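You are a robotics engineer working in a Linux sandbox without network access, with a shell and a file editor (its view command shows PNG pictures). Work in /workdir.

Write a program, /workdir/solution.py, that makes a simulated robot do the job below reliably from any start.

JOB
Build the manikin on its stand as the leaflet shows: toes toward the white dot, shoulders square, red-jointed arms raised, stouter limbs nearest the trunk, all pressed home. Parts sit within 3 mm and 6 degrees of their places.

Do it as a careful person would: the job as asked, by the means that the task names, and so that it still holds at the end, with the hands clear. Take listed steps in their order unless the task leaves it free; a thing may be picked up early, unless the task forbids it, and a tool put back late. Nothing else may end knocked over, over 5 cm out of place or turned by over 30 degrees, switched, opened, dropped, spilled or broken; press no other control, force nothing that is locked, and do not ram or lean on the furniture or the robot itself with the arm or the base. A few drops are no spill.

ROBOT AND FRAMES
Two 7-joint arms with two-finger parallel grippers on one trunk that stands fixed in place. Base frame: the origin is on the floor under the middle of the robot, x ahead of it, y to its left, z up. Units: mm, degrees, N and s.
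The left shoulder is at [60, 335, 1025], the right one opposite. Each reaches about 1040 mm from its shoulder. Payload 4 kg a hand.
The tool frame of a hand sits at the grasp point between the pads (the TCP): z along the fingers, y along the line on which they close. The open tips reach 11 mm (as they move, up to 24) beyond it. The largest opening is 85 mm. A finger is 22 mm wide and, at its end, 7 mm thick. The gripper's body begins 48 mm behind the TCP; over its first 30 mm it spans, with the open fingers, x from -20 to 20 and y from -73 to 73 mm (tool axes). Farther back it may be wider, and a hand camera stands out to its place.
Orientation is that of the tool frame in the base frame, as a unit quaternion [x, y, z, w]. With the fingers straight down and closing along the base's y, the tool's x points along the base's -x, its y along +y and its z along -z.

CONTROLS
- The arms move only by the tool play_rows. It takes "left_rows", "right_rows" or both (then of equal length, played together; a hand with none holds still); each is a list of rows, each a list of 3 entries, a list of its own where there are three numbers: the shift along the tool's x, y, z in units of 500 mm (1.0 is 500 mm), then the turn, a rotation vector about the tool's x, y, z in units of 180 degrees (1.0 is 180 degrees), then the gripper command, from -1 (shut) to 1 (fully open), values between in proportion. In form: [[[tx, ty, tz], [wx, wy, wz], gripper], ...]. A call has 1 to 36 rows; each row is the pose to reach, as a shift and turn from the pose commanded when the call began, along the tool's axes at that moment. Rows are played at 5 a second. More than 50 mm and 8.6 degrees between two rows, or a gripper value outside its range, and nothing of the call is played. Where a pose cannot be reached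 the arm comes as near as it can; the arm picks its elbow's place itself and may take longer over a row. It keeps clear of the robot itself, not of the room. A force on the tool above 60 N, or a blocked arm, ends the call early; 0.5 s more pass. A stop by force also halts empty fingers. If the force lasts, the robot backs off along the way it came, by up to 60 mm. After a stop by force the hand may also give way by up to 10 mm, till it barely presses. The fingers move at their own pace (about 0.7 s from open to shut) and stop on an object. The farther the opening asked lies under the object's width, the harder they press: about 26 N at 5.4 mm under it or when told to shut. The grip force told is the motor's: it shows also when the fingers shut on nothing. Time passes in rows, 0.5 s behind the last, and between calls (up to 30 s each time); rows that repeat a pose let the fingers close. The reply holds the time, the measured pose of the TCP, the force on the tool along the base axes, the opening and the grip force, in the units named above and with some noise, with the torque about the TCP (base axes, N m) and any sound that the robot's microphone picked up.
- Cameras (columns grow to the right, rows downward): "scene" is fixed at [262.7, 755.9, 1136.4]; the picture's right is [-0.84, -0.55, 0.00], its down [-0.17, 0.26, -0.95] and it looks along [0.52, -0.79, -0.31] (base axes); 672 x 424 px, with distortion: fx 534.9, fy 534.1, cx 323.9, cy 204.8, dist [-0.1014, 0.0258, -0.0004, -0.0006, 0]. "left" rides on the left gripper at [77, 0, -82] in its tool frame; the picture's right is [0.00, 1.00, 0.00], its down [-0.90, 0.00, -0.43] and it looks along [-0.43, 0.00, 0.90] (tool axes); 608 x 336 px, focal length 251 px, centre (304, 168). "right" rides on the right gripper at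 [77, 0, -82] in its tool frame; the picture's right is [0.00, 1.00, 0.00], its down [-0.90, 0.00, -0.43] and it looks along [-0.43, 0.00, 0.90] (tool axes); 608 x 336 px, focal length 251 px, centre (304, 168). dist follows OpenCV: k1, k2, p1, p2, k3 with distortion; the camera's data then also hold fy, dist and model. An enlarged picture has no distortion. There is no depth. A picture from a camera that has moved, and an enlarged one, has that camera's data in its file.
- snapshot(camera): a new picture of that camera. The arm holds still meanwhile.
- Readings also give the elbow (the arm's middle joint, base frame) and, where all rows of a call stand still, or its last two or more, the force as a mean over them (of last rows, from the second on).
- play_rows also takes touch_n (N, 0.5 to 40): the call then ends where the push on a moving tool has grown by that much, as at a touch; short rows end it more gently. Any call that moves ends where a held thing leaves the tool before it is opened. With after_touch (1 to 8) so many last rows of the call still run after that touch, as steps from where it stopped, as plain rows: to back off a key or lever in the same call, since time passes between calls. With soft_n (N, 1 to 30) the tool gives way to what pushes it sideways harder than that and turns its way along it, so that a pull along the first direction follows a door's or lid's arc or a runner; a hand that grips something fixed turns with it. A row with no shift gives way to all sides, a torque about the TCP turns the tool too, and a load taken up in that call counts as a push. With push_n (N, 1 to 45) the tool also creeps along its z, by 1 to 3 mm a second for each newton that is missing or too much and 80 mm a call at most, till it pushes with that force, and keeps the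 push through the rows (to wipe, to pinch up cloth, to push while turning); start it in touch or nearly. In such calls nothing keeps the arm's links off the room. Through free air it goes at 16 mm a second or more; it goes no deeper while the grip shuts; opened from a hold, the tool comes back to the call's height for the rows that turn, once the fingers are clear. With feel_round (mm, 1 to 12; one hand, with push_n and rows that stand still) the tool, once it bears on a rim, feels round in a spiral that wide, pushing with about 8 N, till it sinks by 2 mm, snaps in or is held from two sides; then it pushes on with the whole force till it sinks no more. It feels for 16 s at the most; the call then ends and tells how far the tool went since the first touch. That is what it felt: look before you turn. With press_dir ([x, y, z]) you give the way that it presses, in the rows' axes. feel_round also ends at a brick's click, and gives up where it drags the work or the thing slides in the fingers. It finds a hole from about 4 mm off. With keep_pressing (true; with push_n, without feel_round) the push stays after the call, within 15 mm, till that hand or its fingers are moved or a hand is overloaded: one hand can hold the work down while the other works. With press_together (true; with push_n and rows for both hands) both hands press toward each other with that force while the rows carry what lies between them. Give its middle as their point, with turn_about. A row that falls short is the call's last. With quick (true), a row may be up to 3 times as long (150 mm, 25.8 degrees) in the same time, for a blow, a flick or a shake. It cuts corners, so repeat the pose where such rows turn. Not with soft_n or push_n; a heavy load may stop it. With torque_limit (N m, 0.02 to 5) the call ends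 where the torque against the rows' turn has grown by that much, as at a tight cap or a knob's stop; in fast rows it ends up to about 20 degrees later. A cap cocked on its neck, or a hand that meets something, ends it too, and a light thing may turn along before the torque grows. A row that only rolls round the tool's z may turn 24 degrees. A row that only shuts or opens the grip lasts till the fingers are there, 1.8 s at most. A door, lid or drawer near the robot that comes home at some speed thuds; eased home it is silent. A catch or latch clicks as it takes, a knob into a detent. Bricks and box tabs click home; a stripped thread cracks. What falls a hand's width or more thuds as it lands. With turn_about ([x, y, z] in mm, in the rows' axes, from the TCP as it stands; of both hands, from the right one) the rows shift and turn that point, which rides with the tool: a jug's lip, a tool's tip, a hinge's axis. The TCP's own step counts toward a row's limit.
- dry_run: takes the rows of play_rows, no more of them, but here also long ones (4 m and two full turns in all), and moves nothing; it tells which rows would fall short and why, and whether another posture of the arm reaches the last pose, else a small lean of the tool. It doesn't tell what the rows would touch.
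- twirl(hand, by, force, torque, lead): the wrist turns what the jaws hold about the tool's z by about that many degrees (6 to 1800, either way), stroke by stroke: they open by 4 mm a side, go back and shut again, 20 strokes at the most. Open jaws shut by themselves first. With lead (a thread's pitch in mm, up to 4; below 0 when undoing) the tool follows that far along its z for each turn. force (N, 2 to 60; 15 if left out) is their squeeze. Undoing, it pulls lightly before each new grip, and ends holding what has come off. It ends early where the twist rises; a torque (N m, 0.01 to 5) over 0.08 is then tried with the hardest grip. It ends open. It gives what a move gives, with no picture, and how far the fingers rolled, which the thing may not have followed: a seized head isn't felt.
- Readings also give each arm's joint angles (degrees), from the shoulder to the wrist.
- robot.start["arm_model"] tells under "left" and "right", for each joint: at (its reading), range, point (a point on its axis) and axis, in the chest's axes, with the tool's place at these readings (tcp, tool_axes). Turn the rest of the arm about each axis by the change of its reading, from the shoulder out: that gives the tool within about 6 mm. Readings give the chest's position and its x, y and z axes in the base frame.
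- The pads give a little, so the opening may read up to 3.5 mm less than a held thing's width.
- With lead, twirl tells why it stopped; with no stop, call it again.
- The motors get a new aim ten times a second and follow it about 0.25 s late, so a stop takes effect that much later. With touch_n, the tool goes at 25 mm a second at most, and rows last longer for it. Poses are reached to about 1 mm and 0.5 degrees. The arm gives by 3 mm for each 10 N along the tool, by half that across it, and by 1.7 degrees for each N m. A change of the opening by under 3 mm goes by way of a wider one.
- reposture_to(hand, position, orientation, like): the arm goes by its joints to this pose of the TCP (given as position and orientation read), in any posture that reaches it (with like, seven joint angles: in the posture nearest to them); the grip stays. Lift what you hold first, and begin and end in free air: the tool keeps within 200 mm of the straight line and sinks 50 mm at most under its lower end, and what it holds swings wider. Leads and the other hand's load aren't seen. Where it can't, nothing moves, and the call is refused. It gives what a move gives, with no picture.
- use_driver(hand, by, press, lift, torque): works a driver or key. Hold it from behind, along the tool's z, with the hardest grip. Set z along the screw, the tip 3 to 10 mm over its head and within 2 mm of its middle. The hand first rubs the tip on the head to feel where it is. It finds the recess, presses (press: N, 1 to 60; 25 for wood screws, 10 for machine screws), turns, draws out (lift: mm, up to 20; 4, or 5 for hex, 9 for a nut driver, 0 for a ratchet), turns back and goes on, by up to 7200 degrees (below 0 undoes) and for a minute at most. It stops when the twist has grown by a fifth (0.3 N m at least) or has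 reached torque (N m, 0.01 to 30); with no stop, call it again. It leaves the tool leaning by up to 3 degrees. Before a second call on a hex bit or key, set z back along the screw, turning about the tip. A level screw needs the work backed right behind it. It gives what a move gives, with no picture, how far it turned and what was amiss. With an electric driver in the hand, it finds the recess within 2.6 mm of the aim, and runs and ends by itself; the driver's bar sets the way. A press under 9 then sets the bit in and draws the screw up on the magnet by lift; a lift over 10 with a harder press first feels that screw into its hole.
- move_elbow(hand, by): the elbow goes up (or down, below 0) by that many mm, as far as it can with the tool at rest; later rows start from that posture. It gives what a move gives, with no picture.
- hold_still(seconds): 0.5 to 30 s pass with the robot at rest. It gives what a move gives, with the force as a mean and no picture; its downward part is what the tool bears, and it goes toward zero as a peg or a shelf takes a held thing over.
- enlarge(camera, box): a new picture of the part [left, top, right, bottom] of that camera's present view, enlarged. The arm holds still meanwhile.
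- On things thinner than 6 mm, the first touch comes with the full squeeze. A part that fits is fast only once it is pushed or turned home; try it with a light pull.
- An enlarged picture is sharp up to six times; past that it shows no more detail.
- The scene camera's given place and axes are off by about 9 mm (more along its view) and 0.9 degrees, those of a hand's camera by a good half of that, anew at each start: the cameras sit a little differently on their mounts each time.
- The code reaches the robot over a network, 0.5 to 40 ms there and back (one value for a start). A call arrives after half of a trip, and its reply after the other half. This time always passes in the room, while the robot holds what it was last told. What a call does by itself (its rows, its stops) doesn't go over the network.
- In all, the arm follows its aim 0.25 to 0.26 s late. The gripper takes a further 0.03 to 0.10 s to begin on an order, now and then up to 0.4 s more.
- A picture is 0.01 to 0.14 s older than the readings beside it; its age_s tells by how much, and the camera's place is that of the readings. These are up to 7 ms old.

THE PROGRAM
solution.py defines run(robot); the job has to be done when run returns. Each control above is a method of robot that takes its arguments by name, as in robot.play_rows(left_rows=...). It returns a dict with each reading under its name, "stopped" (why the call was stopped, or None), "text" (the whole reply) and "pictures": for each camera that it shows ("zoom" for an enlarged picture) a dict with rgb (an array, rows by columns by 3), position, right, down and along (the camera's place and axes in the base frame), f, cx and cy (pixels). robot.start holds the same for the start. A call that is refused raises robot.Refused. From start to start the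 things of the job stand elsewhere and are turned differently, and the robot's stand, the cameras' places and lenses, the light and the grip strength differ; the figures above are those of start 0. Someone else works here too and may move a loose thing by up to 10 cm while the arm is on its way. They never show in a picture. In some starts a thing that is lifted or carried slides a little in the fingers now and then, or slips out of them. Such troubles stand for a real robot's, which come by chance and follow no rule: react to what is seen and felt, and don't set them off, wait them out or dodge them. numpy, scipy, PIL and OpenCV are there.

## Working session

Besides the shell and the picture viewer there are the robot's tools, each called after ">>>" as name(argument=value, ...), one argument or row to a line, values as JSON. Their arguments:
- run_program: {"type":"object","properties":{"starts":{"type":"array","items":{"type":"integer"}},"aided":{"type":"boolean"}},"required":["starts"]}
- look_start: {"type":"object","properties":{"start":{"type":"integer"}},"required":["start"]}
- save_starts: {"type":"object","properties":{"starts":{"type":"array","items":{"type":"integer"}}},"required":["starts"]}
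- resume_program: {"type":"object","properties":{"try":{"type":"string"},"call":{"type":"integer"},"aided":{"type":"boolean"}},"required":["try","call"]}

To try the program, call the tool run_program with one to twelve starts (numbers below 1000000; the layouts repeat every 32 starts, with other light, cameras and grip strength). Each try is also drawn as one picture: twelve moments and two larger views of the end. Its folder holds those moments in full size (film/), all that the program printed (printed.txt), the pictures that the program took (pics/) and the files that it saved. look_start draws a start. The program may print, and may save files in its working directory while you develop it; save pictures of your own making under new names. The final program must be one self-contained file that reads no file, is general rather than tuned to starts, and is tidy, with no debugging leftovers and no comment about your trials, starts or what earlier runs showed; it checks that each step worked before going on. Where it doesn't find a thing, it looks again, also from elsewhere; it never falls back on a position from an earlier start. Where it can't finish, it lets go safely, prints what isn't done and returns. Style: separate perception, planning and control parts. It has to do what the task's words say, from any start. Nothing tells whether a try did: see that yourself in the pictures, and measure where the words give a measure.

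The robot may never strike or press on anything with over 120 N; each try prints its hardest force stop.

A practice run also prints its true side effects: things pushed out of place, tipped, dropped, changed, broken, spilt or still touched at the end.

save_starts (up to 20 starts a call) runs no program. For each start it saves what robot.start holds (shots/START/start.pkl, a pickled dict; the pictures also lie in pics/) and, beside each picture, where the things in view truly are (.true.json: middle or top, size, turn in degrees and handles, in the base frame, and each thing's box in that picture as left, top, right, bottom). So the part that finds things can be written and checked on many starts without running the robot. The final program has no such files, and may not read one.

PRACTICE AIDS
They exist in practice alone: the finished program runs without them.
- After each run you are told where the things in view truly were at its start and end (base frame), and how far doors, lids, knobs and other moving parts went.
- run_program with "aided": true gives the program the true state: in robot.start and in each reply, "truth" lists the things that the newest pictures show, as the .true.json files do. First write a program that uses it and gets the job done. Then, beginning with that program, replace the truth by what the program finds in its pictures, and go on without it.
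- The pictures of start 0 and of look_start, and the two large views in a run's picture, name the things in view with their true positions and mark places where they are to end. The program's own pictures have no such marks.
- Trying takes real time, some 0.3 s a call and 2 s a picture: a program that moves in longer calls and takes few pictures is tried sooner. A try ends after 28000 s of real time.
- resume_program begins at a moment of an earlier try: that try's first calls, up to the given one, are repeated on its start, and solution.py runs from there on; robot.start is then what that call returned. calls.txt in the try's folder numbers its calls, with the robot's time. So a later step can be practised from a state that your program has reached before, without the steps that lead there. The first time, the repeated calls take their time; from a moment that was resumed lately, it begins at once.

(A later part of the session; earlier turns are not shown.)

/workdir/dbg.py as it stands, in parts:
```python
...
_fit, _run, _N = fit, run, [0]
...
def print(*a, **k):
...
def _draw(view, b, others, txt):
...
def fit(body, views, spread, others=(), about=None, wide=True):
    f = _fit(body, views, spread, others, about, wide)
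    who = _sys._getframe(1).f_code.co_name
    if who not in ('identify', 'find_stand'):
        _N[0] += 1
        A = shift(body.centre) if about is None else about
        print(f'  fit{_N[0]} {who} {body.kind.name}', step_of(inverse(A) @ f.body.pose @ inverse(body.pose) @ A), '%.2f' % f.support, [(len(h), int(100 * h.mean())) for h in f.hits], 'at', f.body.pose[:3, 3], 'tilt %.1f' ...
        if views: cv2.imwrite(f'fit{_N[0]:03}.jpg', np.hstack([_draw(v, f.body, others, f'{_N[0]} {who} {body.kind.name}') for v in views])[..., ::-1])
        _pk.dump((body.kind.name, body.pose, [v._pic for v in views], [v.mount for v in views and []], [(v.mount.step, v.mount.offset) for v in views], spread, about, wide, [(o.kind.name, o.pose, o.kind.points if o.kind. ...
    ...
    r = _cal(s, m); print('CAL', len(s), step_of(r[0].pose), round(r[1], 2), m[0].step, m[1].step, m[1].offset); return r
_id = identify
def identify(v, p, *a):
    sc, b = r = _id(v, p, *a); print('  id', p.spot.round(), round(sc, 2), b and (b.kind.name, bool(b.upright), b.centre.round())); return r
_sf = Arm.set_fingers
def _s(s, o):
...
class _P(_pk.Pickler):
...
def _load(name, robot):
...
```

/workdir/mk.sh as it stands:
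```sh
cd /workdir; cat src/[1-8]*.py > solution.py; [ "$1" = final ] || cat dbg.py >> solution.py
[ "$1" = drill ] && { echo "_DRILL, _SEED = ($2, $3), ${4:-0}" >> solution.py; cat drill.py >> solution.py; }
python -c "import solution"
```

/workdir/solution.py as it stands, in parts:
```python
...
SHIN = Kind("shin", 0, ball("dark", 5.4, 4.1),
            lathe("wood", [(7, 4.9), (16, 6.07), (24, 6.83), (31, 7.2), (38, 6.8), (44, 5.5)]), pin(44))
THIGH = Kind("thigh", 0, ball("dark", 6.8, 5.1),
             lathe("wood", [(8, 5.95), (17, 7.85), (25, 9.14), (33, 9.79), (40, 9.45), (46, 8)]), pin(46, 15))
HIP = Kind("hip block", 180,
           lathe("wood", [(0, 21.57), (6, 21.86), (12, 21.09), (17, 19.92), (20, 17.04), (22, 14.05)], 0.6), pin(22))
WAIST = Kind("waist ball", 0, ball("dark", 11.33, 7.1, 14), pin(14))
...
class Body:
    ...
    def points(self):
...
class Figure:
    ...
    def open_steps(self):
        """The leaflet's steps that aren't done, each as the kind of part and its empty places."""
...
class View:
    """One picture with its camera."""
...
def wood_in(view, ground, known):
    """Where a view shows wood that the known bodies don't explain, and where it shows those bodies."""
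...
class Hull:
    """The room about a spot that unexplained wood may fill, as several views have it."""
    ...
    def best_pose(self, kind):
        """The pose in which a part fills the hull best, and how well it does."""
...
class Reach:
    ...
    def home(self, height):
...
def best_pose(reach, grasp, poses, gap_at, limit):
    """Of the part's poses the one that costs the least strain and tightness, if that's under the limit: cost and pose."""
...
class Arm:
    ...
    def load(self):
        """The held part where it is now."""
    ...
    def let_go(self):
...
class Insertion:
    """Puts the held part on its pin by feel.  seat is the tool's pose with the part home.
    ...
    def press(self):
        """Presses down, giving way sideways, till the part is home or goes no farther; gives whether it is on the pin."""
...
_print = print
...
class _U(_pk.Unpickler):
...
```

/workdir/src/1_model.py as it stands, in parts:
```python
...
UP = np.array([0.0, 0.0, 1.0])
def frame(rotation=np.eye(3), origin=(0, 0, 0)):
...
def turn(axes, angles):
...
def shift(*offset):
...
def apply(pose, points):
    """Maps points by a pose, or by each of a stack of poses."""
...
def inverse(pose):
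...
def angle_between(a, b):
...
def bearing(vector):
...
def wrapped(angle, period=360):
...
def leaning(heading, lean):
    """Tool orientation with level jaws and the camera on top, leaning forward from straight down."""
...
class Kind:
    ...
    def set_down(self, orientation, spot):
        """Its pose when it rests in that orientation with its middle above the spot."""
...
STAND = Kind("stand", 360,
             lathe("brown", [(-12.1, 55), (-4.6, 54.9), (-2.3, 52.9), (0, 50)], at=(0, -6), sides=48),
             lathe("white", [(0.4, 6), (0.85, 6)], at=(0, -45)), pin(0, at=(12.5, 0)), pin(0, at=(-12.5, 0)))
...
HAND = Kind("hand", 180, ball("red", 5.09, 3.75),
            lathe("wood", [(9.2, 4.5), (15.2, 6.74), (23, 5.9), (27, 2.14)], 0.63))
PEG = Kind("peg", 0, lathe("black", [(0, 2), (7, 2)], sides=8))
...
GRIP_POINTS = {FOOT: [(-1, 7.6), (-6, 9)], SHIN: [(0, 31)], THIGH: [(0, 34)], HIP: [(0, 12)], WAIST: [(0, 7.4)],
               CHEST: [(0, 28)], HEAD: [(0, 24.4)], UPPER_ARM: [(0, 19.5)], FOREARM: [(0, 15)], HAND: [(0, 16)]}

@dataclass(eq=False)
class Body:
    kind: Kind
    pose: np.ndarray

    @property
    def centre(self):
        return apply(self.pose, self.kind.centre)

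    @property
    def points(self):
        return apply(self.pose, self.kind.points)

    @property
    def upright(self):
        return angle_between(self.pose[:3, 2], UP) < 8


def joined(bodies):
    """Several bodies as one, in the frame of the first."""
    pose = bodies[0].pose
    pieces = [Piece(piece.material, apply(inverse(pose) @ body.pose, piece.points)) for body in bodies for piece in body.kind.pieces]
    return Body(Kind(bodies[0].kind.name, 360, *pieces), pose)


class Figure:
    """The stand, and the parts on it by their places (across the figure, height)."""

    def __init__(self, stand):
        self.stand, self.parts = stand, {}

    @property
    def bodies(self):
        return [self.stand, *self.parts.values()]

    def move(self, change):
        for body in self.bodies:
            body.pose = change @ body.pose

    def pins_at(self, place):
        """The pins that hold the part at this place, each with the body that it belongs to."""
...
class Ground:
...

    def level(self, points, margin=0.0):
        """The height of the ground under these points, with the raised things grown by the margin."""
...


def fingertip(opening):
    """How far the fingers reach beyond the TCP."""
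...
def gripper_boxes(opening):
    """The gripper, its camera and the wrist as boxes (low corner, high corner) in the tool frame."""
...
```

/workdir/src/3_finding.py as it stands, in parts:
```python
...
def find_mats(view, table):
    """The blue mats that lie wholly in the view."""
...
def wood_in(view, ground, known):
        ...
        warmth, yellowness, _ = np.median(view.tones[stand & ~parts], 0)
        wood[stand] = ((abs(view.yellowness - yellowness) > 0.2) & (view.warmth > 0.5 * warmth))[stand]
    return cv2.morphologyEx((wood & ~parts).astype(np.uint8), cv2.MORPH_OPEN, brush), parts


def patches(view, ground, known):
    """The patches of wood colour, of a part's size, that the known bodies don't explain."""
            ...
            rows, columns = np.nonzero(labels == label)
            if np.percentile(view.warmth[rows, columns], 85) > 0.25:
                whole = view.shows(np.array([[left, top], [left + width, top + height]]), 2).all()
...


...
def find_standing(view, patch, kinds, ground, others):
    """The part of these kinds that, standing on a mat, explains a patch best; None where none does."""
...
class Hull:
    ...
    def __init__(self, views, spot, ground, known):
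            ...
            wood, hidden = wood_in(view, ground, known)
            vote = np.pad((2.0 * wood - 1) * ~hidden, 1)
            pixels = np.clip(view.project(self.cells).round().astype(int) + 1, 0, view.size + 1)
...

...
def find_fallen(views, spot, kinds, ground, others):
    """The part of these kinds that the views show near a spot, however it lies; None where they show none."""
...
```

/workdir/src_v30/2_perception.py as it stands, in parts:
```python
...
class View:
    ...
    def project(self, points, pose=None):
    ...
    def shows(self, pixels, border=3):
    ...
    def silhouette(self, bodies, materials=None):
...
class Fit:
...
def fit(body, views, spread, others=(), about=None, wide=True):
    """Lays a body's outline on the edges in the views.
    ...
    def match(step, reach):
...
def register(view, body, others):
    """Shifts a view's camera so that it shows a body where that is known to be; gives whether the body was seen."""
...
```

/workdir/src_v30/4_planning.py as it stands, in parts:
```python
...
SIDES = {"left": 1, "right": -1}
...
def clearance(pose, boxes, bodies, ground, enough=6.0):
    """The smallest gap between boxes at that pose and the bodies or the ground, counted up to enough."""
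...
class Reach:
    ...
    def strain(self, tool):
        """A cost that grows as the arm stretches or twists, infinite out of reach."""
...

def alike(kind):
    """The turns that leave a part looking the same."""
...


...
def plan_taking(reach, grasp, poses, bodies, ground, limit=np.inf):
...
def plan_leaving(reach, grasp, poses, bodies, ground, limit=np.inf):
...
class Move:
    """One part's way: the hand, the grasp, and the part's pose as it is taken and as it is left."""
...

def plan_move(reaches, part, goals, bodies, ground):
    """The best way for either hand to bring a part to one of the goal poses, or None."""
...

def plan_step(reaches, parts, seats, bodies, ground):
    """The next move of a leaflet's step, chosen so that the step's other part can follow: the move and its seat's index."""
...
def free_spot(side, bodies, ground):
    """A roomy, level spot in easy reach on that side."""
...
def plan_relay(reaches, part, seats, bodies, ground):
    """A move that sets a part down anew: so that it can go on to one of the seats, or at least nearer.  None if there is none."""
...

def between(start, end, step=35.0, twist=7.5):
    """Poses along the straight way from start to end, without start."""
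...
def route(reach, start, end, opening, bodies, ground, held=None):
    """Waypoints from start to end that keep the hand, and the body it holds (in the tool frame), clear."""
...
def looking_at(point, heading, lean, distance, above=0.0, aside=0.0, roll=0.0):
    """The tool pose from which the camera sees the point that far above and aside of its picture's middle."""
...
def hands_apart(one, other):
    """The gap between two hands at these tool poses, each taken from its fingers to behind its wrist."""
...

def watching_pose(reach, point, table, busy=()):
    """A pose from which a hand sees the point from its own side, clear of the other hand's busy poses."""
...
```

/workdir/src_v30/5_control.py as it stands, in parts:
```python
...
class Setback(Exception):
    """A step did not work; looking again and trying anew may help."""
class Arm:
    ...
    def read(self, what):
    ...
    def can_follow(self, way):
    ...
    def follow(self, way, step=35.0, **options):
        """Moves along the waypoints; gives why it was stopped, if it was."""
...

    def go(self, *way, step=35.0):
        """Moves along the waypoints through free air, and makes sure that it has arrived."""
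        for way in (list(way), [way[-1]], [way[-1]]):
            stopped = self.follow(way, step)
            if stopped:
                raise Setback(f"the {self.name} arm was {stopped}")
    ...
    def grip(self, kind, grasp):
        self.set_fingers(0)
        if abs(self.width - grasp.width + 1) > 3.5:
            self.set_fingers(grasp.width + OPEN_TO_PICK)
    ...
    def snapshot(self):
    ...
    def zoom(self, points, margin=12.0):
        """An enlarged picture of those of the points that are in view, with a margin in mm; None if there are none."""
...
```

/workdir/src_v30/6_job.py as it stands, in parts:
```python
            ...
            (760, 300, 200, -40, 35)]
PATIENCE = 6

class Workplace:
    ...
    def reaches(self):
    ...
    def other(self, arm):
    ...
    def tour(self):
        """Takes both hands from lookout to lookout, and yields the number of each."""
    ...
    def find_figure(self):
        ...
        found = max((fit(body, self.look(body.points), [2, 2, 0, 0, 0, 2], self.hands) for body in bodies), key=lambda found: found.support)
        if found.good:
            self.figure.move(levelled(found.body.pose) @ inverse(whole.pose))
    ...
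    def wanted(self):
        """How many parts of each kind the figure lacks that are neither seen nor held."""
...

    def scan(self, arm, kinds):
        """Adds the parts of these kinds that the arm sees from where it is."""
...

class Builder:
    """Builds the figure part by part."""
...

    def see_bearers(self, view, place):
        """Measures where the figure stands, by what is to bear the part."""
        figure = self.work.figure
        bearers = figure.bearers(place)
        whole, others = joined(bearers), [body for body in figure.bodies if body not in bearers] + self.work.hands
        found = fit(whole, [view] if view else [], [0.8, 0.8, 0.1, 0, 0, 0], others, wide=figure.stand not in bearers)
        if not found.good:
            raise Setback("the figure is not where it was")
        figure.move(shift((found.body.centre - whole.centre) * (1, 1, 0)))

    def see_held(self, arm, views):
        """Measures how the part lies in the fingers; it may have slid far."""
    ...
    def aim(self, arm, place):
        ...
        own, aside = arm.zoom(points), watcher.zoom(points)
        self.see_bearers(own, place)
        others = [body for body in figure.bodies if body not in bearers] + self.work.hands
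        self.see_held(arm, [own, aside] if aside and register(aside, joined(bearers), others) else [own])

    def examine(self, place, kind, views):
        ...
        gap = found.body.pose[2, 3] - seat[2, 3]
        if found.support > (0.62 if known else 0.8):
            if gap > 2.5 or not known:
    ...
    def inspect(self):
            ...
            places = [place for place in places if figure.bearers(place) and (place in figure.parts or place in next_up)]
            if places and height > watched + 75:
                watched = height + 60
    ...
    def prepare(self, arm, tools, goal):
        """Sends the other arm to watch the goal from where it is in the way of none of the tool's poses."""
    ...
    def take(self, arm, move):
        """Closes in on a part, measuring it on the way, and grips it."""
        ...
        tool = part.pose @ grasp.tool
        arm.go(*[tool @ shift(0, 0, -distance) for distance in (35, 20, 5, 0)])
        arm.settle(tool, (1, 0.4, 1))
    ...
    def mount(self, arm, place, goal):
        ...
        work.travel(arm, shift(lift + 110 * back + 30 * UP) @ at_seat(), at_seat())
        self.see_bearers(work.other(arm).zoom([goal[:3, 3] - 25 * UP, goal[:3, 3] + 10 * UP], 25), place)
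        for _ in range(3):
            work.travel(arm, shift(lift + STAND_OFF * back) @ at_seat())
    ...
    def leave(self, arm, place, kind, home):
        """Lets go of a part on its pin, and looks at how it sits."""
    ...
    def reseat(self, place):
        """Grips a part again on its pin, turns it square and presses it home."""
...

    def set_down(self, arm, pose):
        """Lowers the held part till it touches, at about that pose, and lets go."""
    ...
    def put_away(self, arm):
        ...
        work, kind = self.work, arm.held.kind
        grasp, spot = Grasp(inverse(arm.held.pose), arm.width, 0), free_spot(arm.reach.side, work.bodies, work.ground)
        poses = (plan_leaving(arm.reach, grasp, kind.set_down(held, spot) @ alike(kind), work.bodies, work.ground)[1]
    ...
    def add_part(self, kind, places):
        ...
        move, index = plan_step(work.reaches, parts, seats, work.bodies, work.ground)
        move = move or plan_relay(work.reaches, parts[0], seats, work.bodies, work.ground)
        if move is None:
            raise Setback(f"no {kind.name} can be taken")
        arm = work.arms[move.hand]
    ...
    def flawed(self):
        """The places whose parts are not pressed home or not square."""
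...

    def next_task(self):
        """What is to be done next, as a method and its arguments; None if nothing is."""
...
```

```bash
cd /workdir && cat > ed.py <<'EOF'
def sub(f, a, b, n=1):
    s = open(f).read()
    assert s.count(a) >= 1, (f, a)
    assert n != 1 or s.count(a) == 1, (f, a, s.count(a))
    open(f, 'w').write(s.replace(a, b))
def cut(f, a, z, b):
    s = open(f).read()
    assert s.count(a) == 1, (f, a, s.count(a))
    i = s.index(a); j = s.index(z, i + 1)
    open(f, 'w').write(s[:i] + b + s[j:])
EOF
python - <<'EOF'
from ed import *
P = 'src/4_planning.py'
cut(P, '@dataclass\nclass Grasp:', 'def alike(', '''@dataclass
class Grasp:
    """The tool's pose in the part's frame, the part's width there and its doubt, and how much worse it is than the best."""
    tool: np.ndarray
    width: float
    cost: float = 0.0
    doubt: float = 3.5


def pad_placings(tool, across_jaws, cost, skew=0.0, doubt=3.5):
    """Grasps that bring different points of the pads to the tool's origin; across_jaws is what lies between them."""
    width, middle = np.ptp(across_jaws), (across_jaws.min() + across_jaws.max()) / 2
    for across, depth in [(0, 11), (0, 7), (0, 4), (5, 6), (-5, 6), (7, 4), (-7, 4), (8, 3), (-8, 3), (9, 2), (-9, 2)]:
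        margin = min(11 - abs(across), depth) - width / 3 * np.sin(np.radians(skew))
        near_edge = 0.4 * max(7 - margin, 0) + max(3 - margin, 0)
        yield Grasp(tool @ shift(-across, middle, depth - fingertip(width)), width, cost + near_edge, doubt)


@cache
def grasps(kind, usual):
    """Ways to hold a part with the jaws closing square to its axis, best first: the usual ones, or all."""
    spins = {0: [0], 180: [0, 10, -10, 20, -20, 90], 360: [0, 180] if usual else [0, 180, 90, -90]}[kind.period]
    leans, rolls = ((35, 45), (0,)) if usual else ((25, 35, 45, 55, 65, 72, 80, 90, 100, 115, 135, 155), (0, 180))
    found = []
    for spin, lean, roll, (front, height) in itertools.product(spins, leans, rolls, GRIP_POINTS[kind]):
        tool = shift(0, front, height) @ leaning(90 + spin, lean) @ turn("z", roll)
        around, skew = apply(inverse(tool), kind.skin), abs(wrapped(spin, 90))
        may_roll = 8 + skew if kind is HAND and spin != 90 else 0
        cost = (skew / 14) ** 2 + abs(lean - 42) / 15 + 0.1 * abs(front) + may_roll
        found += pad_placings(tool, around[np.hypot(around[:, 0], around[:, 2]) < 9, 1], cost, skew)
    return sorted(found, key=lambda grasp: grasp.cost)


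def rough_grasps(part):
    """Ways to pick up a fallen part with level jaws from any side, best first.  It may swing round as they close."""
    found = []
    for heading, lean in itertools.product(range(-120, 121, 12), (5, 20, 35, 50, 65)):
        tool = inverse(part.pose) @ shift(part.centre) @ leaning(heading, lean)
        askew = 4 * np.sin(np.radians(2 * angle_between(tool[:3, 1], UP))) ** 2
        found += pad_placings(tool, apply(inverse(tool), part.kind.skin)[:, 1], askew, doubt=np.inf)
    return sorted(found, key=lambda grasp: grasp.cost)


''')
cut(P, 'def plan_move(', 'def plan_step(', '''def best_move(reaches, part, choices, here, there, others, ground, limit=30.0):
    """The best move with one of these grasps from one of the poses here to one there, if it costs under the limit."""
    best = None
    for grasp, (hand, reach) in itertools.product(choices, reaches.items()):
        least = grasp.cost + reach.strain(there @ grasp.tool).min()
        if least >= limit:
            continue
        cost, taken = plan_taking(reach, grasp, here, others, ground, limit - least)
        if taken is not None:
            more, left = plan_leaving(reach, grasp, there, others, ground, limit - grasp.cost - cost)
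            if left is not None:
                limit = grasp.cost + cost + more
                best = Move(hand, part, grasp, taken, left, limit)
    return best


def plan_move(reaches, part, goals, bodies, ground):
    """The best way for either hand to bring a part to one of the goal poses, or None."""
    others = [body for body in bodies if body is not part]
    here, there = part.pose @ alike(part.kind), np.concatenate([goal @ alike(part.kind) for goal in goals])
    usual = best_move(reaches, part, grasps(part.kind, True), here, there, others, ground)
    if usual and usual.cost < 8:
        return usual
    return best_move(reaches, part, grasps(part.kind, False), here, there, others, ground, usual.cost if usual else 30) or usual


''')
sub(P, '''def between(start, end''', '''def plan_rescue(reaches, part, bodies, ground):
    """A move that brings a part that is hard to get at into the open, lying as it does.  None if there is none."""
    others = [body for body in bodies if body is not part]
    spots = [free_spot(side, others, ground) for side in SIDES.values()]
    there = [part.kind.set_down(turn("z", heading) @ frame(part.pose[:3, :3]), spot) for spot in spots for heading in range(0, 360, 20)]
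    return best_move(reaches, part, rough_grasps(part), part.pose[None], np.array(there), others, ground)


def between(start, end''')
sub(P, '''def watching_pose(''', '''def studying_poses(reach, spot, other_hand, bodies, ground):
    """Clear poses from which a hand sees a spot on the table from different sides."""
    heading = np.clip(bearing(spot - reach.shoulder), -30, 30)
    poses = [looking_at(spot, heading, lean, 290, above, aside)
             for lean, above, aside in ((50, 0, 35), (56, 18, 22), (32, 3, 0), (56, 20, 0), (56, 18, -22), (50, 0, -35))]
    return [pose for pose in poses if np.isfinite(reach.strain(pose)) and hands_apart(pose, other_hand) > 30
            and clearance(pose, gripper_boxes(20), bodies, ground, 20) >= 20]


def watching_pose(''')

C = 'src/5_control.py'
sub(C, '''    def go(self, *way, step=35.0):''', '''    def go(self, *way, step=35.0, **options):''')
sub(C, '''            stopped = self.follow(way, step)
''', '''            stopped = self.follow(way, step, **options)
''')
sub(C, '''        if abs(self.width - grasp.width + 1) > 3.5:''', '''        if self.width < 3 or abs(self.width - grasp.width + 1) > grasp.doubt:''')

J = 'src/6_job.py'
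cut(J, '    def scan(self', 'class Builder:', '''    def recognise(self, view, former):
        """Adds those of the parts that stood on pegs before which the view shows there still."""
        for body in [body for body in former if view.shows(view.project(body.points)).all()]:
            found = fit(body, [view], [0.7, 0.7, 0.1, 0, 0, 2 * (body.kind.period > 0)], self.bodies + self.hands)
            if found.support > 0.8:
                former.remove(body)
                self.loose.append(found.body)

    def scan(self, arm, former):
        """Adds the parts that the arm sees standing on their pegs; gives the spots where it sees other wood."""
        ground, hands, unexplained = self.ground, self.hands, []
        spots = [patch.spot for patch in patches(arm.snapshot(), ground, self.bodies + hands)
                 if 555 < patch.spot[0] < 1010 and -90 < patch.spot[1] * arm.reach.side < 590]
        while spots:
            first = min(spots, key=lambda spot: abs(spot[1]))
            group = [spot for spot in spots if abs(spot[0] - first[0]) < 50 and abs(spot[1] - first[1]) < 130]
            spots = [spot for spot in spots if not any(spot is member for member in group)]
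            view = arm.zoom(group, 42)
            if view is None:
                continue
            self.recognise(view, former)
            for patch in patches(view, ground, self.bodies + hands):
                if min(np.linalg.norm(patch.spot - spot) for spot in group) < 20:
                    body = find_standing(view, patch, list(self.wanted()), ground, self.bodies + hands) if patch.whole else None
                    if body and (not ground.pegs or ground.on_peg(body)):
                        self.loose.append(body)
                    else:
                        unexplained.append(patch.spot)
        return unexplained

    def study(self, arm, spot):
        """Looks at a spot from all round, and adds the parts that lie there."""
        views = []
        for pose in studying_poses(arm.reach, spot, self.other(arm).pose, self.bodies, self.ground):
            way = route(arm.reach, arm.pose, pose, arm.opening, self.bodies, self.ground, arm.held)
            if arm.can_follow(way):
                arm.go(*way)
                views.append(arm.zoom(spot, 50))
        while len(views) > 1 and (body := find_fallen(views, spot, list(self.wanted()), self.ground, self.bodies)):
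            self.loose.append(body)

    def survey(self):
        """Looks over the table anew, from as many places as it takes to find all the parts that the figure lacks."""
        ground, studied = self.ground, []
        former = [body for body in self.loose if ground.on_peg(body)]
        for index in self.tour():
            if index == 0:
                mats = [mat for arm in self.arms.values() for mat in find_mats(arm.snapshot(), ground.table)
                        if mat.centre[1] * arm.reach.side > 0]
                ground.mats, self.loose = mats if len(mats) >= len(ground.mats) else ground.mats, []
            spots = [spot for arm in self.arms.values() for spot in self.scan(arm, former)]
            for spot in sorted(spots, key=lambda spot: abs(spot[0] - ground.stand.centre[0])):
                if self.wanted() and all(np.linalg.norm(spot - other) > 20 for other in studied):
                    studied.append(spot)
                    self.study(self.arms["left" if spot[1] > 0 else "right"], spot)
            if not self.wanted():
                break
        if not ground.pegs:
            ground.pegs = [Body(PEG, body.pose) for body in self.loose if body.upright]


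''')
sub('src/1_model.py', '''    def level(self, points, margin=0.0):''', '''    def on_peg(self, body):
        return body.upright and any(np.linalg.norm((body.pose - peg.pose)[:3, 3]) < 3 for peg in self.pegs)

    def level(self, points, margin=0.0):''')

cut(J, '    def see_bearers(', '    def see_held(', '''    def see_bearers(self, view, place):
        """Measures where the figure stands, by what is to bear the part; gives whether that was seen."""
        figure = self.work.figure
        bearers = figure.bearers(place)
        whole, others = joined(bearers), [body for body in figure.bodies if body not in bearers] + self.work.hands
        found = fit(whole, [view] if view else [], [0.8, 0.8, 0.1, 0, 0, 0], others, wide=figure.stand not in bearers)
        if found.good:
            figure.move(shift((found.body.centre - whole.centre) * (1, 1, 0)))
        return found.good

''')
sub(J, '''        self.see_bearers(own, place)
        others = [body for body in figure.bodies if body not in bearers] + self.work.hands
        self.see_held(arm, [own, aside] if aside and register(aside, joined(bearers), others) else [own])
''', '''        seen = self.see_bearers(own, place)
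        others = [body for body in figure.bodies if body not in bearers] + self.work.hands
        seen_aside = aside is not None and register(aside, joined(bearers), others)
        if not (seen or seen_aside):
            raise Setback("the figure is not where it was")
        self.see_held(arm, [own, aside] if seen_aside else [own])
''')
sub(J, '''        self.see_bearers(work.other(arm).zoom([goal[:3, 3] - 25 * UP, goal[:3, 3] + 10 * UP], 25), place)
''', '''        if not self.see_bearers(work.other(arm).zoom([goal[:3, 3] - 25 * UP, goal[:3, 3] + 10 * UP], 25), place):
            raise Setback("the figure is not where it was")
''')
sub(J, "if found.support > (0.62 if known else 0.8):", "if found.good:")
sub(J, "height > watched + 75", "height > watched + 30")
sub(J, "for distance in (35, 20, 5, 0)])", "for distance in (35, 20, 5, 0)], touch_n=6)")
sub(J, "Grasp(inverse(arm.held.pose), arm.width, 0)", "Grasp(inverse(arm.held.pose), arm.width)", 2)
sub(J, '''        move = move or plan_relay(work.reaches, parts[0], seats, work.bodies, work.ground)
''', '''        move = move or plan_relay(work.reaches, parts[0], seats, work.bodies, work.ground)
        move = move or plan_rescue(work.reaches, parts[0], work.bodies, work.ground)
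''')
sub(J, "PATIENCE = 6", "PATIENCE = 8")
EOF
grep -n "reseat\|flawed" src/6_job.py
```

```text
195:        self.unpressed, self.reseated = set(), Counter()
352:    def reseat(self, place):
356:        self.reseated[place] += 1
430:    def flawed(self):
438:        tasks += [(self.reseat, place) for place in self.flawed() if self.reseated[place] < 3]
486:        faults += [f"one {work.figure.parts[place].kind.name} is not square and home" for place in self.flawed()]
```

```bash
cd /workdir && python - <<'EOF'
from ed import *
J = 'src/6_job.py'
cut(J, '    def reseat(', '    def set_down(', '''    def reseat(self, place):
        """Grips a part that lies loose on its pin, turns it square and presses it home."""
        work, figure = self.work, self.work.figure
        seat, part = figure.seat(place), figure.parts[place]
        self.reseated[place] += 1
        move = plan_move(work.reaches, Body(part.kind, part.pose), [seat], [body for body in work.bodies if body is not part], work.ground)
        if move is None:
            return
        arm, grasp, move.part = work.arms[move.hand], move.grasp, part
        self.prepare(arm, [move.taken @ grasp.tool], seat)
        self.take(arm, move)
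        twist = figure.twist(part) if abs(figure.twist(part)) > 4 and part.kind is not HIP else 0
        way = [part.pose @ turn("z", angle) @ grasp.tool for angle in np.linspace(0, -twist, int(abs(twist) / 3) + 2)[1:]]
        try:
            arm.go(*way)
            insertion = Insertion(arm, shift((seat[2, 3] - part.pose[2, 3]) * UP) @ way[-1], again=True)
            insertion.press()
        except Setback:
            arm.let_go()
            raise
        self.leave(arm, place, part.kind, insertion.home)
        if twist:
            raise Setback(f"the stand may have turned with the {part.kind.name}")

''')
cut(J, '    def flawed(', '    def next_task(', '')
sub(J, "for place in self.flawed() if self.reseated[place] < 3]", "for place in self.work.figure.parts if place in self.unpressed and self.reseated[place] < 3]")
sub(J, '''        faults += [f"one {work.figure.parts[place].kind.name} is not square and home" for place in self.flawed()]
''', '''        faults += [f"one {part.kind.name} is not square and home" for place, part in work.figure.parts.items()
                   if place in self.unpressed or abs(work.figure.twist(part)) > 6]
''')
D = 'dbg.py'
cut(D, '_id = identify', '_sf = Arm', '''_id = find_standing
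def find_standing(v, p, *a):
    b = _id(v, p, *a); print('  id', p.spot.round(), b and (b.kind.name, b.centre.round())); return b
_ff = find_fallen
def find_fallen(views, spot, kinds, ground, others):
    _N[0] += 1; n = _N[0]; t0 = _tm.process_time(); _FF[:] = []
    b = _ff(views, spot, kinds, ground, others)
    print(f'  FALLEN{n}', spot.round(), len(views), [k.name for k in kinds][:4], np.array(_FF), b and (b.kind.name, b.centre.round(1), 'tilt %.0f' % angle_between(b.pose[:3, 2], UP), 'gap %.1f' % (b.points[:, 2] - ground.level(b.points)).min()), 'cpu %.0f' % (_tm.process_time() - t0))
    if kinds:
        T = [_draw(v, b, others, f'{n} {b.kind.name}') if b else np.clip(v.rgb, 0, 255).astype(np.uint8) for v in views]
        cv2.imwrite(f'fallen{n:03}.jpg', np.hstack([t[:, 136:472] for t in T])[..., ::-1])
        with open(f'fallen{n:03}.pkl', 'wb') as f:
            p = _P(f); p.seen = {}; p.dump(([(v._pic, v.mount) for v in views], spot, kinds, ground, others))
    return b
_FF = []
_prs = plan_rescue
def plan_rescue(*a):
    m = _prs(*a)
    if m:
        t, l = m.taken @ m.grasp.tool, m.left @ m.grasp.tool
        print(f'RESCUE {m.part.kind.name} {m.hand} at {m.part.centre.round()} to {m.left[:3,3].round()} az {bearing(t[:3,2]):.0f} {bearing(l[:3,2]):.0f} lean {angle_between(t[:3,2],-UP):.0f} w {m.grasp.width:.0f} skew {angle_between(m.grasp.tool[:3,1], UP):.0f} cost {m.cost:.1f}')
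    else: print('RESCUE none')
    return m
''')
sub(D, "    if who not in ('identify', 'find_stand'):", "    if who == 'find_fallen': _FF.append(f.support)\n    if who not in ('find_standing', 'find_stand', 'find_fallen', 'recognise'):")
EOF
sh mk.sh
cat > t13.py <<'EOF'
# offline: find_fallen on the zooms of an earlier run
import sys, json, glob, time
import solution as S
from solution import *
class Rb: pass
def views_near(run, P, b, n=6, minscale=2.0):
    fs = sorted(glob.glob(f'runs/{run}/pics/*.json'), key=lambda f: int(f.split('/')[-1].split('_')[0])); out = []
    for f in fs[::-1][:260]:
        if 'true' in f or 'scene' in f: continue
        j = json.load(open(f)); d = P - j['position']; z = d @ j['along']
        if z < 30: continue
        u = j['cx'] + j['f'] * (d @ j['right']) / z; v = j['cy'] + j['f'] * (d @ j['down']) / z
        if 60 < u < 548 and 60 < v < 276 and j['f'] / z > minscale and all(np.linalg.norm(np.array(j['position']) - o.told[:3, 3]) > 30 for o in out):
            j['rgb'] = cv2.imread(f[:-5] + '.png')[..., ::-1].copy()
            out.append(View(j, b.work.arms['left' if j['position'][1] > 0 else 'right'].mount))
    return out[:n]
for run, P, kind in [('030_start0', (733, 342, 779), THIGH), ('030_start15', (696, -185, 778), THIGH), ('030_start17', (764, 49, 767), SHIN), ('030_start18', (645, 298, 760), WAIST),
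                     ('030_start14', (728, -159, 747), SHIN), ('030_start12', (891, -32, 745), HAND), ('030_start13', (945, -229, 745), HAND)]:
    b, _ = S._load(sorted(glob.glob(f'runs/{run}/state*.pkl'))[-1], None)
    w = b.work; P = np.array(P, float)
    views = views_near(run, P, b)
    others = [x for x in w.bodies if np.linalg.norm(x.centre - P) > 8]
    r = S.find_fallen(views, P + (8, -6, 0), [kind], w.ground, others)
    if r: w.loose = [x for x in w.loose if x in others] + [r]; t0 = time.time(); seats = [w.figure.seat(p) for p in w.figure.open_steps()[0][1]]; m = S.plan_step(w.reaches, [r], seats, w.bodies, w.ground)[0] or S.plan_relay(w.reaches, r, seats, w.bodies, w.ground); S.plan_rescue(w.reaches, r, w.bodies, w.ground); S.print('t', time.time() - t0)
EOF
time python t13.py; cut -c1-260 log.txt
```

```text
  FALLEN1 [741. 336. 779.] 4 ['thigh'] [0.96 0.95 0.32 0.32] ('thigh', array([732.4, 345.1, 770.9]), 'tilt 21', 'gap -0.9') cpu 7
PLAN thigh left at [732. 345. 771.] az -81 -76 lean 24 45 w 19.6 cost 1.8 4.8
RESCUE thigh left at [732. 345. 771.] to [693. 424. 741.] az -60 -0 lean 5 w 22 skew 80 cost 1.2
t 0.7937037944793701
  FALLEN2 [ 704. -191.  778.] 5 ['thigh'] [0.91 0.92 0.26 0.26] ('thigh', array([ 696.1, -188.4,  771.5]), 'tilt 29', 'gap 0.5') cpu 9
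PLAN thigh right at [ 696. -188.  771.] az 74 70 lean 16 45 w 19.6 cost 0.2 2.2
RESCUE thigh right at [ 696. -188.  771.] to [ 650. -145.  742.] az 72 12 lean 5 w 20 skew 97 cost 0.9
t 0.32190561294555664
  FALLEN3 [772.  43. 767.] 4 ['shin'] [] None cpu 1
  FALLEN4 [653. 292. 760.] 5 ['waist ball'] [0.13 0.14 0.09 0.11] None cpu 9
  FALLEN5 [ 736. -165.  747.] 2 ['shin'] [0.28 0.31 0.2  0.21] None cpu 4
  FALLEN6 [899. -38. 745.] 3 ['hand'] [] None cpu 1
  FALLEN7 [ 953. -235.  745.] 2 ['hand'] [0.95 0.95 0.53 0.56 0.74 0.78 0.43 0.5 ] ('hand', array([ 945.2, -229.2,  744.5]), 'tilt 95', 'gap -0.1') cpu 7
PLAN none
RESCUE hand right at [ 945. -229.  744.] to [ 622. -147.  746.] az 24 -16 lean 65 w 27 skew 9 cost 5.5
t 4.9077184200286865
real	0m44.794s
user	0m43.641s
sys	0m1.171s
```

```bash
cd /workdir && python tile.py v/a.png 1 0.9 fallen001.jpg fallen003.jpg fallen004.jpg fallen005.jpg fallen006.jpg
```

```text
(no output)
```

View /workdir/v/a.png

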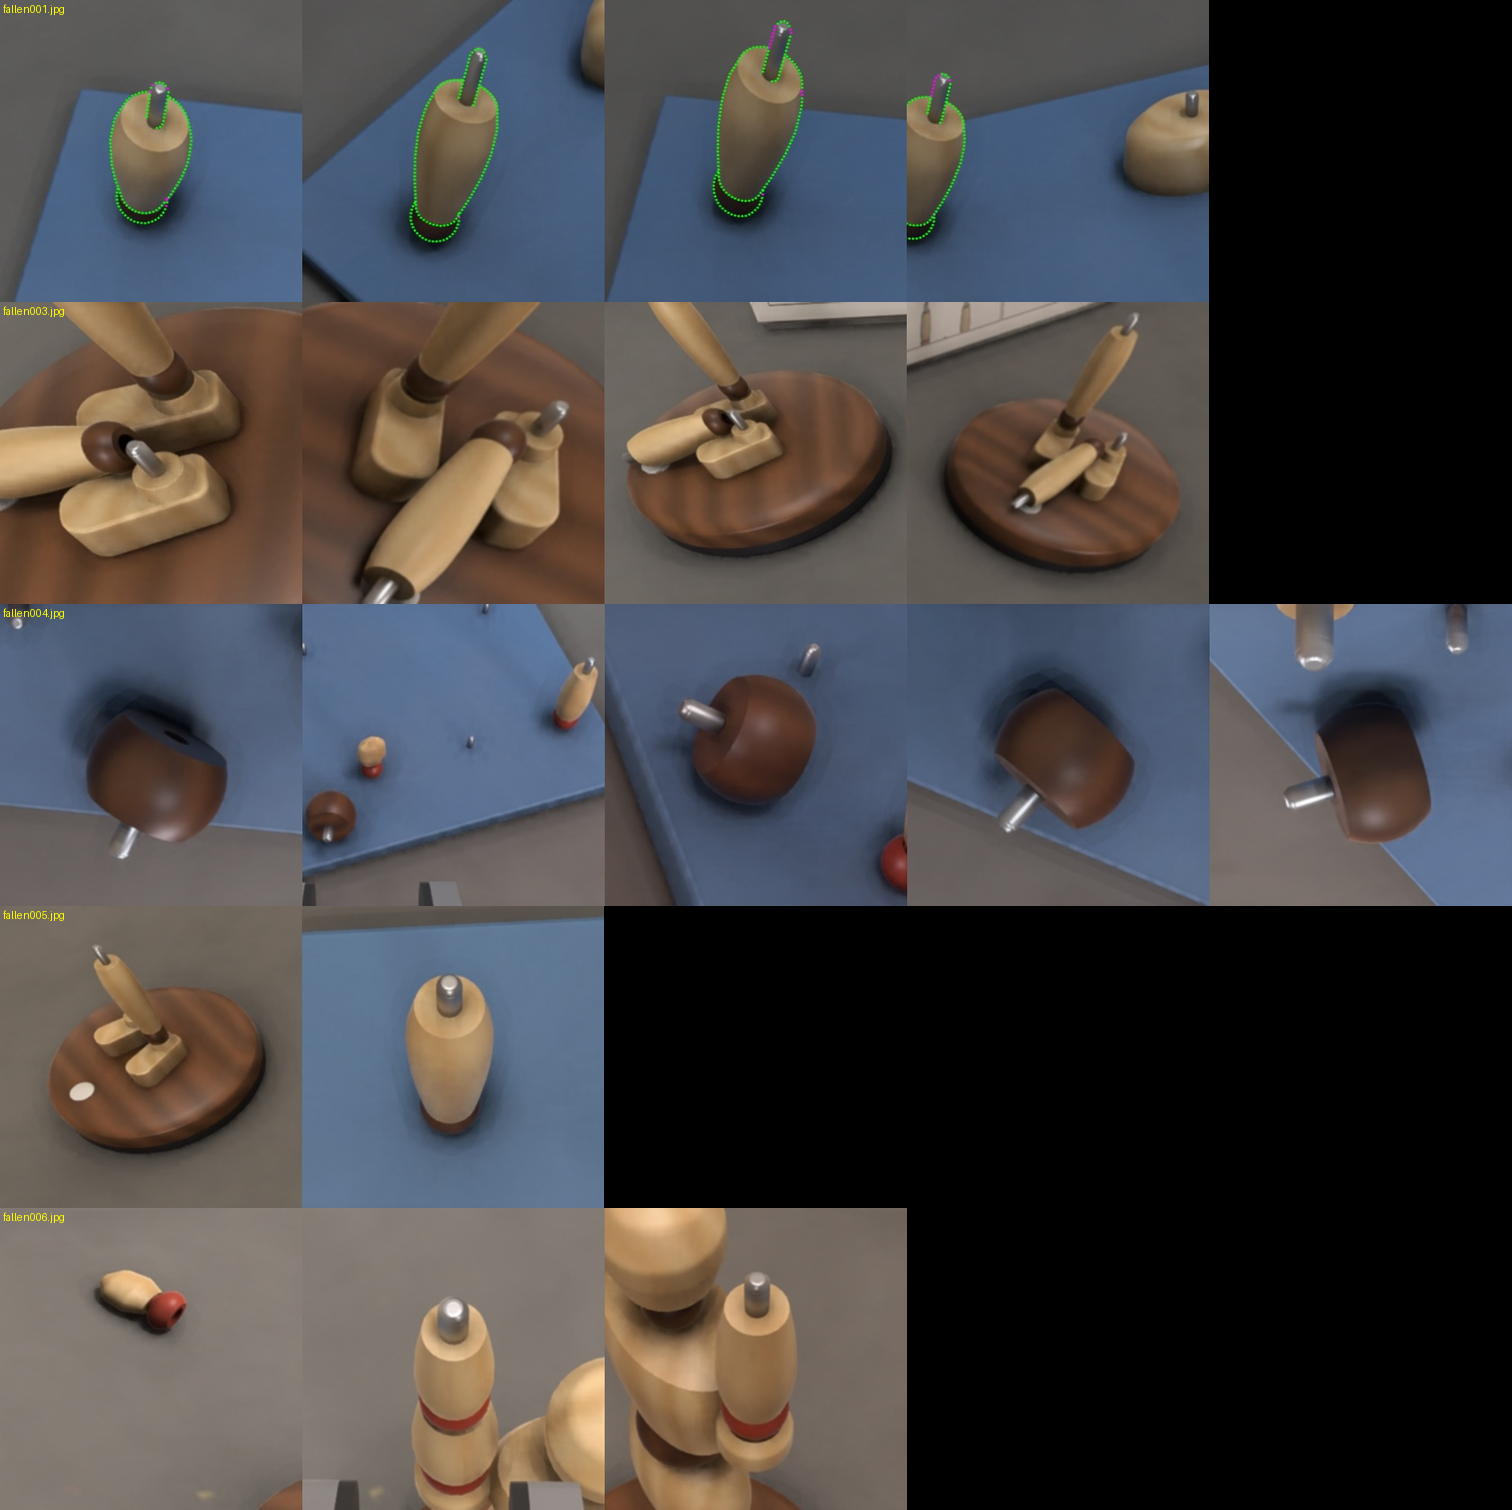

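```bash
cd /workdir && cat > t14.py <<'EOF'
# replay a fallenNNN.pkl and show its masks
import sys
import solution as S
from solution import *
def loadf(f):
    u = S._U(open(f, 'rb')); u.seen = {}; u.robot = None
    pics, spot, kinds, ground, others = u.load()
    return [View(p, m) for p, m in pics], spot, kinds, ground, others
if __name__ == '__main__':
    rows = []
    for f in sys.argv[1:]:
        views, spot, kinds, ground, others = loadf(f)
        H = Hull(views, spot, ground, others); T = []
        res = [(H.best_pose(k), k) for k in kinds]
        (pose, share), k = max(res, key=lambda r: r[0][1])
        S._print(f, [(k.name, round(r[1], 2)) for r, k in res], 'volume', (H.filled > .5).sum() * 1.5 ** 3)
        for v in views:
            w, h = wood_in(v, ground, others); im = S._draw(v, Body(k, pose), others, '')
            for m, c in ((w, (255, 255, 0)), (h, (0, 255, 255))): cv2.drawContours(im, cv2.findContours(m.astype(np.uint8), cv2.RETR_LIST, cv2.CHAIN_APPROX_NONE)[0], -1, c, 1)
            T.append(im[:, 104:504])
        rows.append(np.hstack((T + [T[0] * 0] * 4)[:4]))
    cv2.imwrite('v/a.png', np.vstack(rows)[..., ::-1])
EOF
python t14.py fallen003.pkl fallen004.pkl
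```

```text
fallen003.pkl [('shin', np.float64(0.09))] volume 0.0
fallen004.pkl [('waist ball', np.float64(0.61))] volume 6955.875
```

View /workdir/v/a.png

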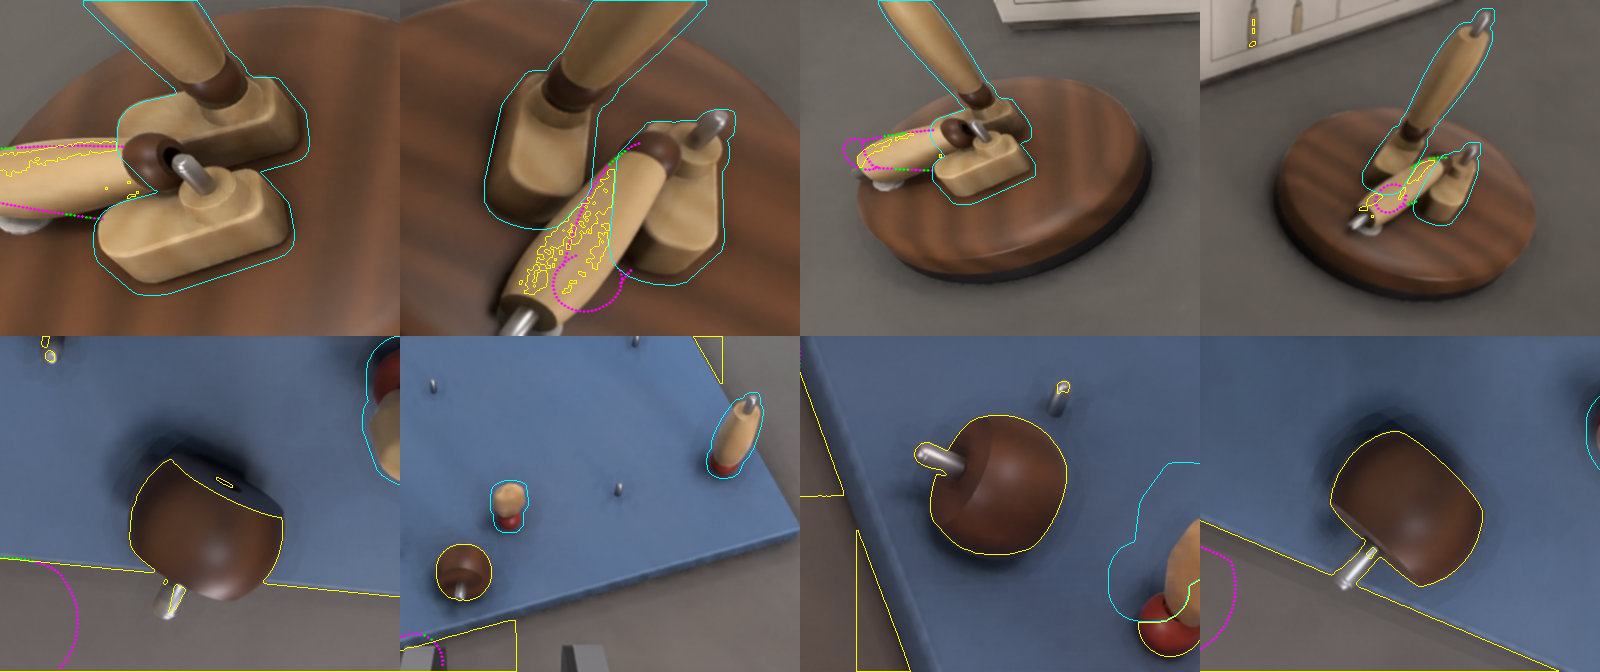

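```bash
cd /workdir && sh mk.sh final && cat > t15.py <<'EOF'
from t7 import *
for run in sorted(glob.glob('runs/030_start*')) + sorted(glob.glob('runs/029_start*')):
    n = 0
    for l in open(run + '/log.txt'):
        m = re.match(r'  fit(\d+) (examine|leave|check\w*) foot', l)
        if m and n < 1:
            n += 1
            b, views, oth, _ = load(f'{run}/fit{int(m[1]):03}.pkl'); st = [o for o in oth if o.kind is STAND]
            for v in views:
                er = lambda m, k: cv2.erode(m.astype(np.uint8), np.ones((k, k), np.uint8)) > 0
                part = er(v.silhouette([b], ['wood']) & ~v.silhouette([b], ['steel']) & ~v.silhouette([o for o in oth if o.kind is not STAND]), 7)
                s = er(v.silhouette(st, ['brown']) & ~v.silhouette([b] + [o for o in oth if o.kind is not STAND]) & ~v.silhouette(st, ['white', 'steel']), 9)
                if part.sum() < 50 or s.sum() < 50: continue
                med = np.median(v.tones[s], 0); d = v.tones - med; f = d[..., 1] + d[..., 2]
                print(run[5:], med, 'part y', np.percentile(d[part][:, 1], [10, 50]), 'b', np.percentile(d[part][:, 2], [10, 50]), 'sum', np.percentile(f[part], [10, 50]), '| stand y', np.percentile(d[s][:, 1], [1, 99]), 'sum', np.percentile(f[s], [1, 95, 99]))
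EOF
python t15.py 2>&1 | cut -c1-200
```

```text
030_start0 [ 0.56 -0.07  2.1 ] part y [0.16 0.18] b [0.22 0.36] sum [0.41 0.55] | stand y [-0.05  0.05] sum [-0.16  0.07  0.12]
030_start0 [ 0.56 -0.07  2.15] part y [0.15 0.18] b [0.01 0.23] sum [0.18 0.4 ] | stand y [-0.04  0.05] sum [-0.14  0.06  0.08]
030_start1 [ 0.65 -0.08  2.18] part y [0.15 0.18] b [0.09 0.34] sum [0.25 0.53] | stand y [-0.05  0.06] sum [-0.14  0.07  0.11]
030_start1 [ 0.6  -0.03  2.14] part y [0.15 0.18] b [-0.15  0.09] sum [0.03 0.25] | stand y [-0.04  0.09] sum [-0.12  0.06  0.11]
030_start12 [ 0.66 -0.07  2.3 ] part y [0.15 0.17] b [0.19 0.35] sum [0.39 0.51] | stand y [-0.05  0.05] sum [-0.1   0.06  0.08]
030_start12 [ 0.7  -0.08  2.21] part y [0.16 0.18] b [-0.15  0.15] sum [0.02 0.34] | stand y [-0.05  0.06] sum [-0.15  0.07  0.1 ]
030_start13 [ 0.48 -0.11  2.13] part y [0.17 0.19] b [-0.23  0.07] sum [-0.04  0.26] | stand y [-0.04  0.05] sum [-0.18  0.07  0.1 ]
030_start13 [ 0.58 -0.11  2.13] part y [0.15 0.17] b [0.25 0.37] sum [0.43 0.54] | stand y [-0.06  0.05] sum [-0.11  0.06  0.09]
030_start14 [ 0.65 -0.06  2.24] part y [0.16 0.19] b [-0.19  0.09] sum [0.01 0.28] | stand y [-0.05  0.05] sum [-0.36  0.08  0.14]
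030_start14 [ 0.7  -0.05  2.21] part y [0.12 0.18] b [-0.03  0.28] sum [0.08 0.48] | stand y [-0.05  0.06] sum [-0.34  0.08  0.14]
030_start15 [ 0.64 -0.08  2.2 ] part y [-0.01  0.  ] b [-0.07  0.  ] sum [-0.06  0.01] | stand y [-0.04  0.04] sum [-0.28  0.07  0.1 ]
030_start15 [ 0.69 -0.05  2.23] part y [-0.02  0.  ] b [-0.08 -0.01] sum [-0.07 -0.01] | stand y [-0.05  0.05] sum [-0.25  0.07  0.12]
030_start16 [ 0.54 -0.06  2.17] part y [0.16 0.18] b [0.23 0.35] sum [0.43 0.54] | stand y [-0.04  0.04] sum [-0.17  0.07  0.11]
030_start16 [ 0.61 -0.1   2.28] part y [0.16 0.18] b [0.1  0.24] sum [0.27 0.44] | stand y [-0.03  0.09] sum [-0.13  0.07  0.11]
030_start17 [ 0.6  -0.07  2.18] part y [0.16 0.2 ] b [-0.28  0.04] sum [-0.13  0.23] | stand y [-0.04  0.1 ] sum [-0.14  0.09  0.15]
030_start17 [ 0.65 -0.05  2.17] part y [0.01 0.18] b [0.05 0.33] sum [0.03 0.52] | stand y [-0.05  0.06] sum [-0.1   0.06  0.08]
030_start18 [ 0.53 -0.09  2.22] part y [-0.01  0.01] b [-0.08  0.  ] sum [-0.08  0.  ] | stand y [-0.05  0.21] sum [-0.41  0.45  0.54]
030_start18 [ 0.62 -0.12  2.17] part y [-0.02  0.  ] b [-0.13 -0.04] sum [-0.12 -0.04] | stand y [-0.05  0.21] sum [-0.35  0.46  0.53]
030_start19 [ 0.57 -0.07  2.13] part y [-0.01  0.01] b [-0.09 -0.01] sum [-0.07 -0.01] | stand y [-0.05  0.04] sum [-0.15  0.06  0.08]
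030_start19 [ 0.6  -0.08  2.16] part y [-0.01  0.01] b [-0.08 -0.02] sum [-0.07 -0.02] | stand y [-0.05  0.05] sum [-0.29  0.06  0.1 ]
```

```bash
cd /workdir && python - <<'EOF'
from ed import *
F = 'src/3_finding.py'
sub(F, "abs(view.yellowness - yellowness) > 0.2)", "abs(view.yellowness - yellowness) > 0.1)")
sub(F, "vote = np.pad((2.0 * wood - 1) * ~hidden, 1)", "vote = np.pad(np.where(wood, view.warmth > WOOD_WARMTH, -1) * ~hidden, 1)")
sub(F, "85) > 0.25:", "85) > WOOD_WARMTH:")
sub('src/2_perception.py', "@dataclass\nclass Mount:", "WOOD_WARMTH = 0.25\n\n\n@dataclass\nclass Mount:")
EOF
sh mk.sh; cp fallen003.pkl v/f3.pkl; cp fallen004.pkl v/f4.pkl; cp fallen001.pkl v/f1.pkl; cp fallen007.pkl v/f7.pkl; python t14.py v/f3.pkl v/f4.pkl
cat > t16.py <<'EOF'
from t14 import *
for f in sys.argv[1:]: S.find_fallen(*loadf(f))
EOF
python t16.py v/f3.pkl v/f4.pkl; cat log.txt
```

```text
v/f3.pkl [('shin', np.float64(0.75))] volume 8106.75
v/f4.pkl [('waist ball', np.float64(0.52))] volume 2500.875
  FALLEN1 [772.  43. 767.] 4 ['shin'] [0.58 0.85 0.36 0.39] ('shin', array([765.3,  46.7, 767.7]), 'tilt 103', 'gap 0.4') cpu 7
  FALLEN2 [653. 292. 760.] 5 ['waist ball'] [0.45 0.44 0.46 0.6 ] None cpu 10
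```

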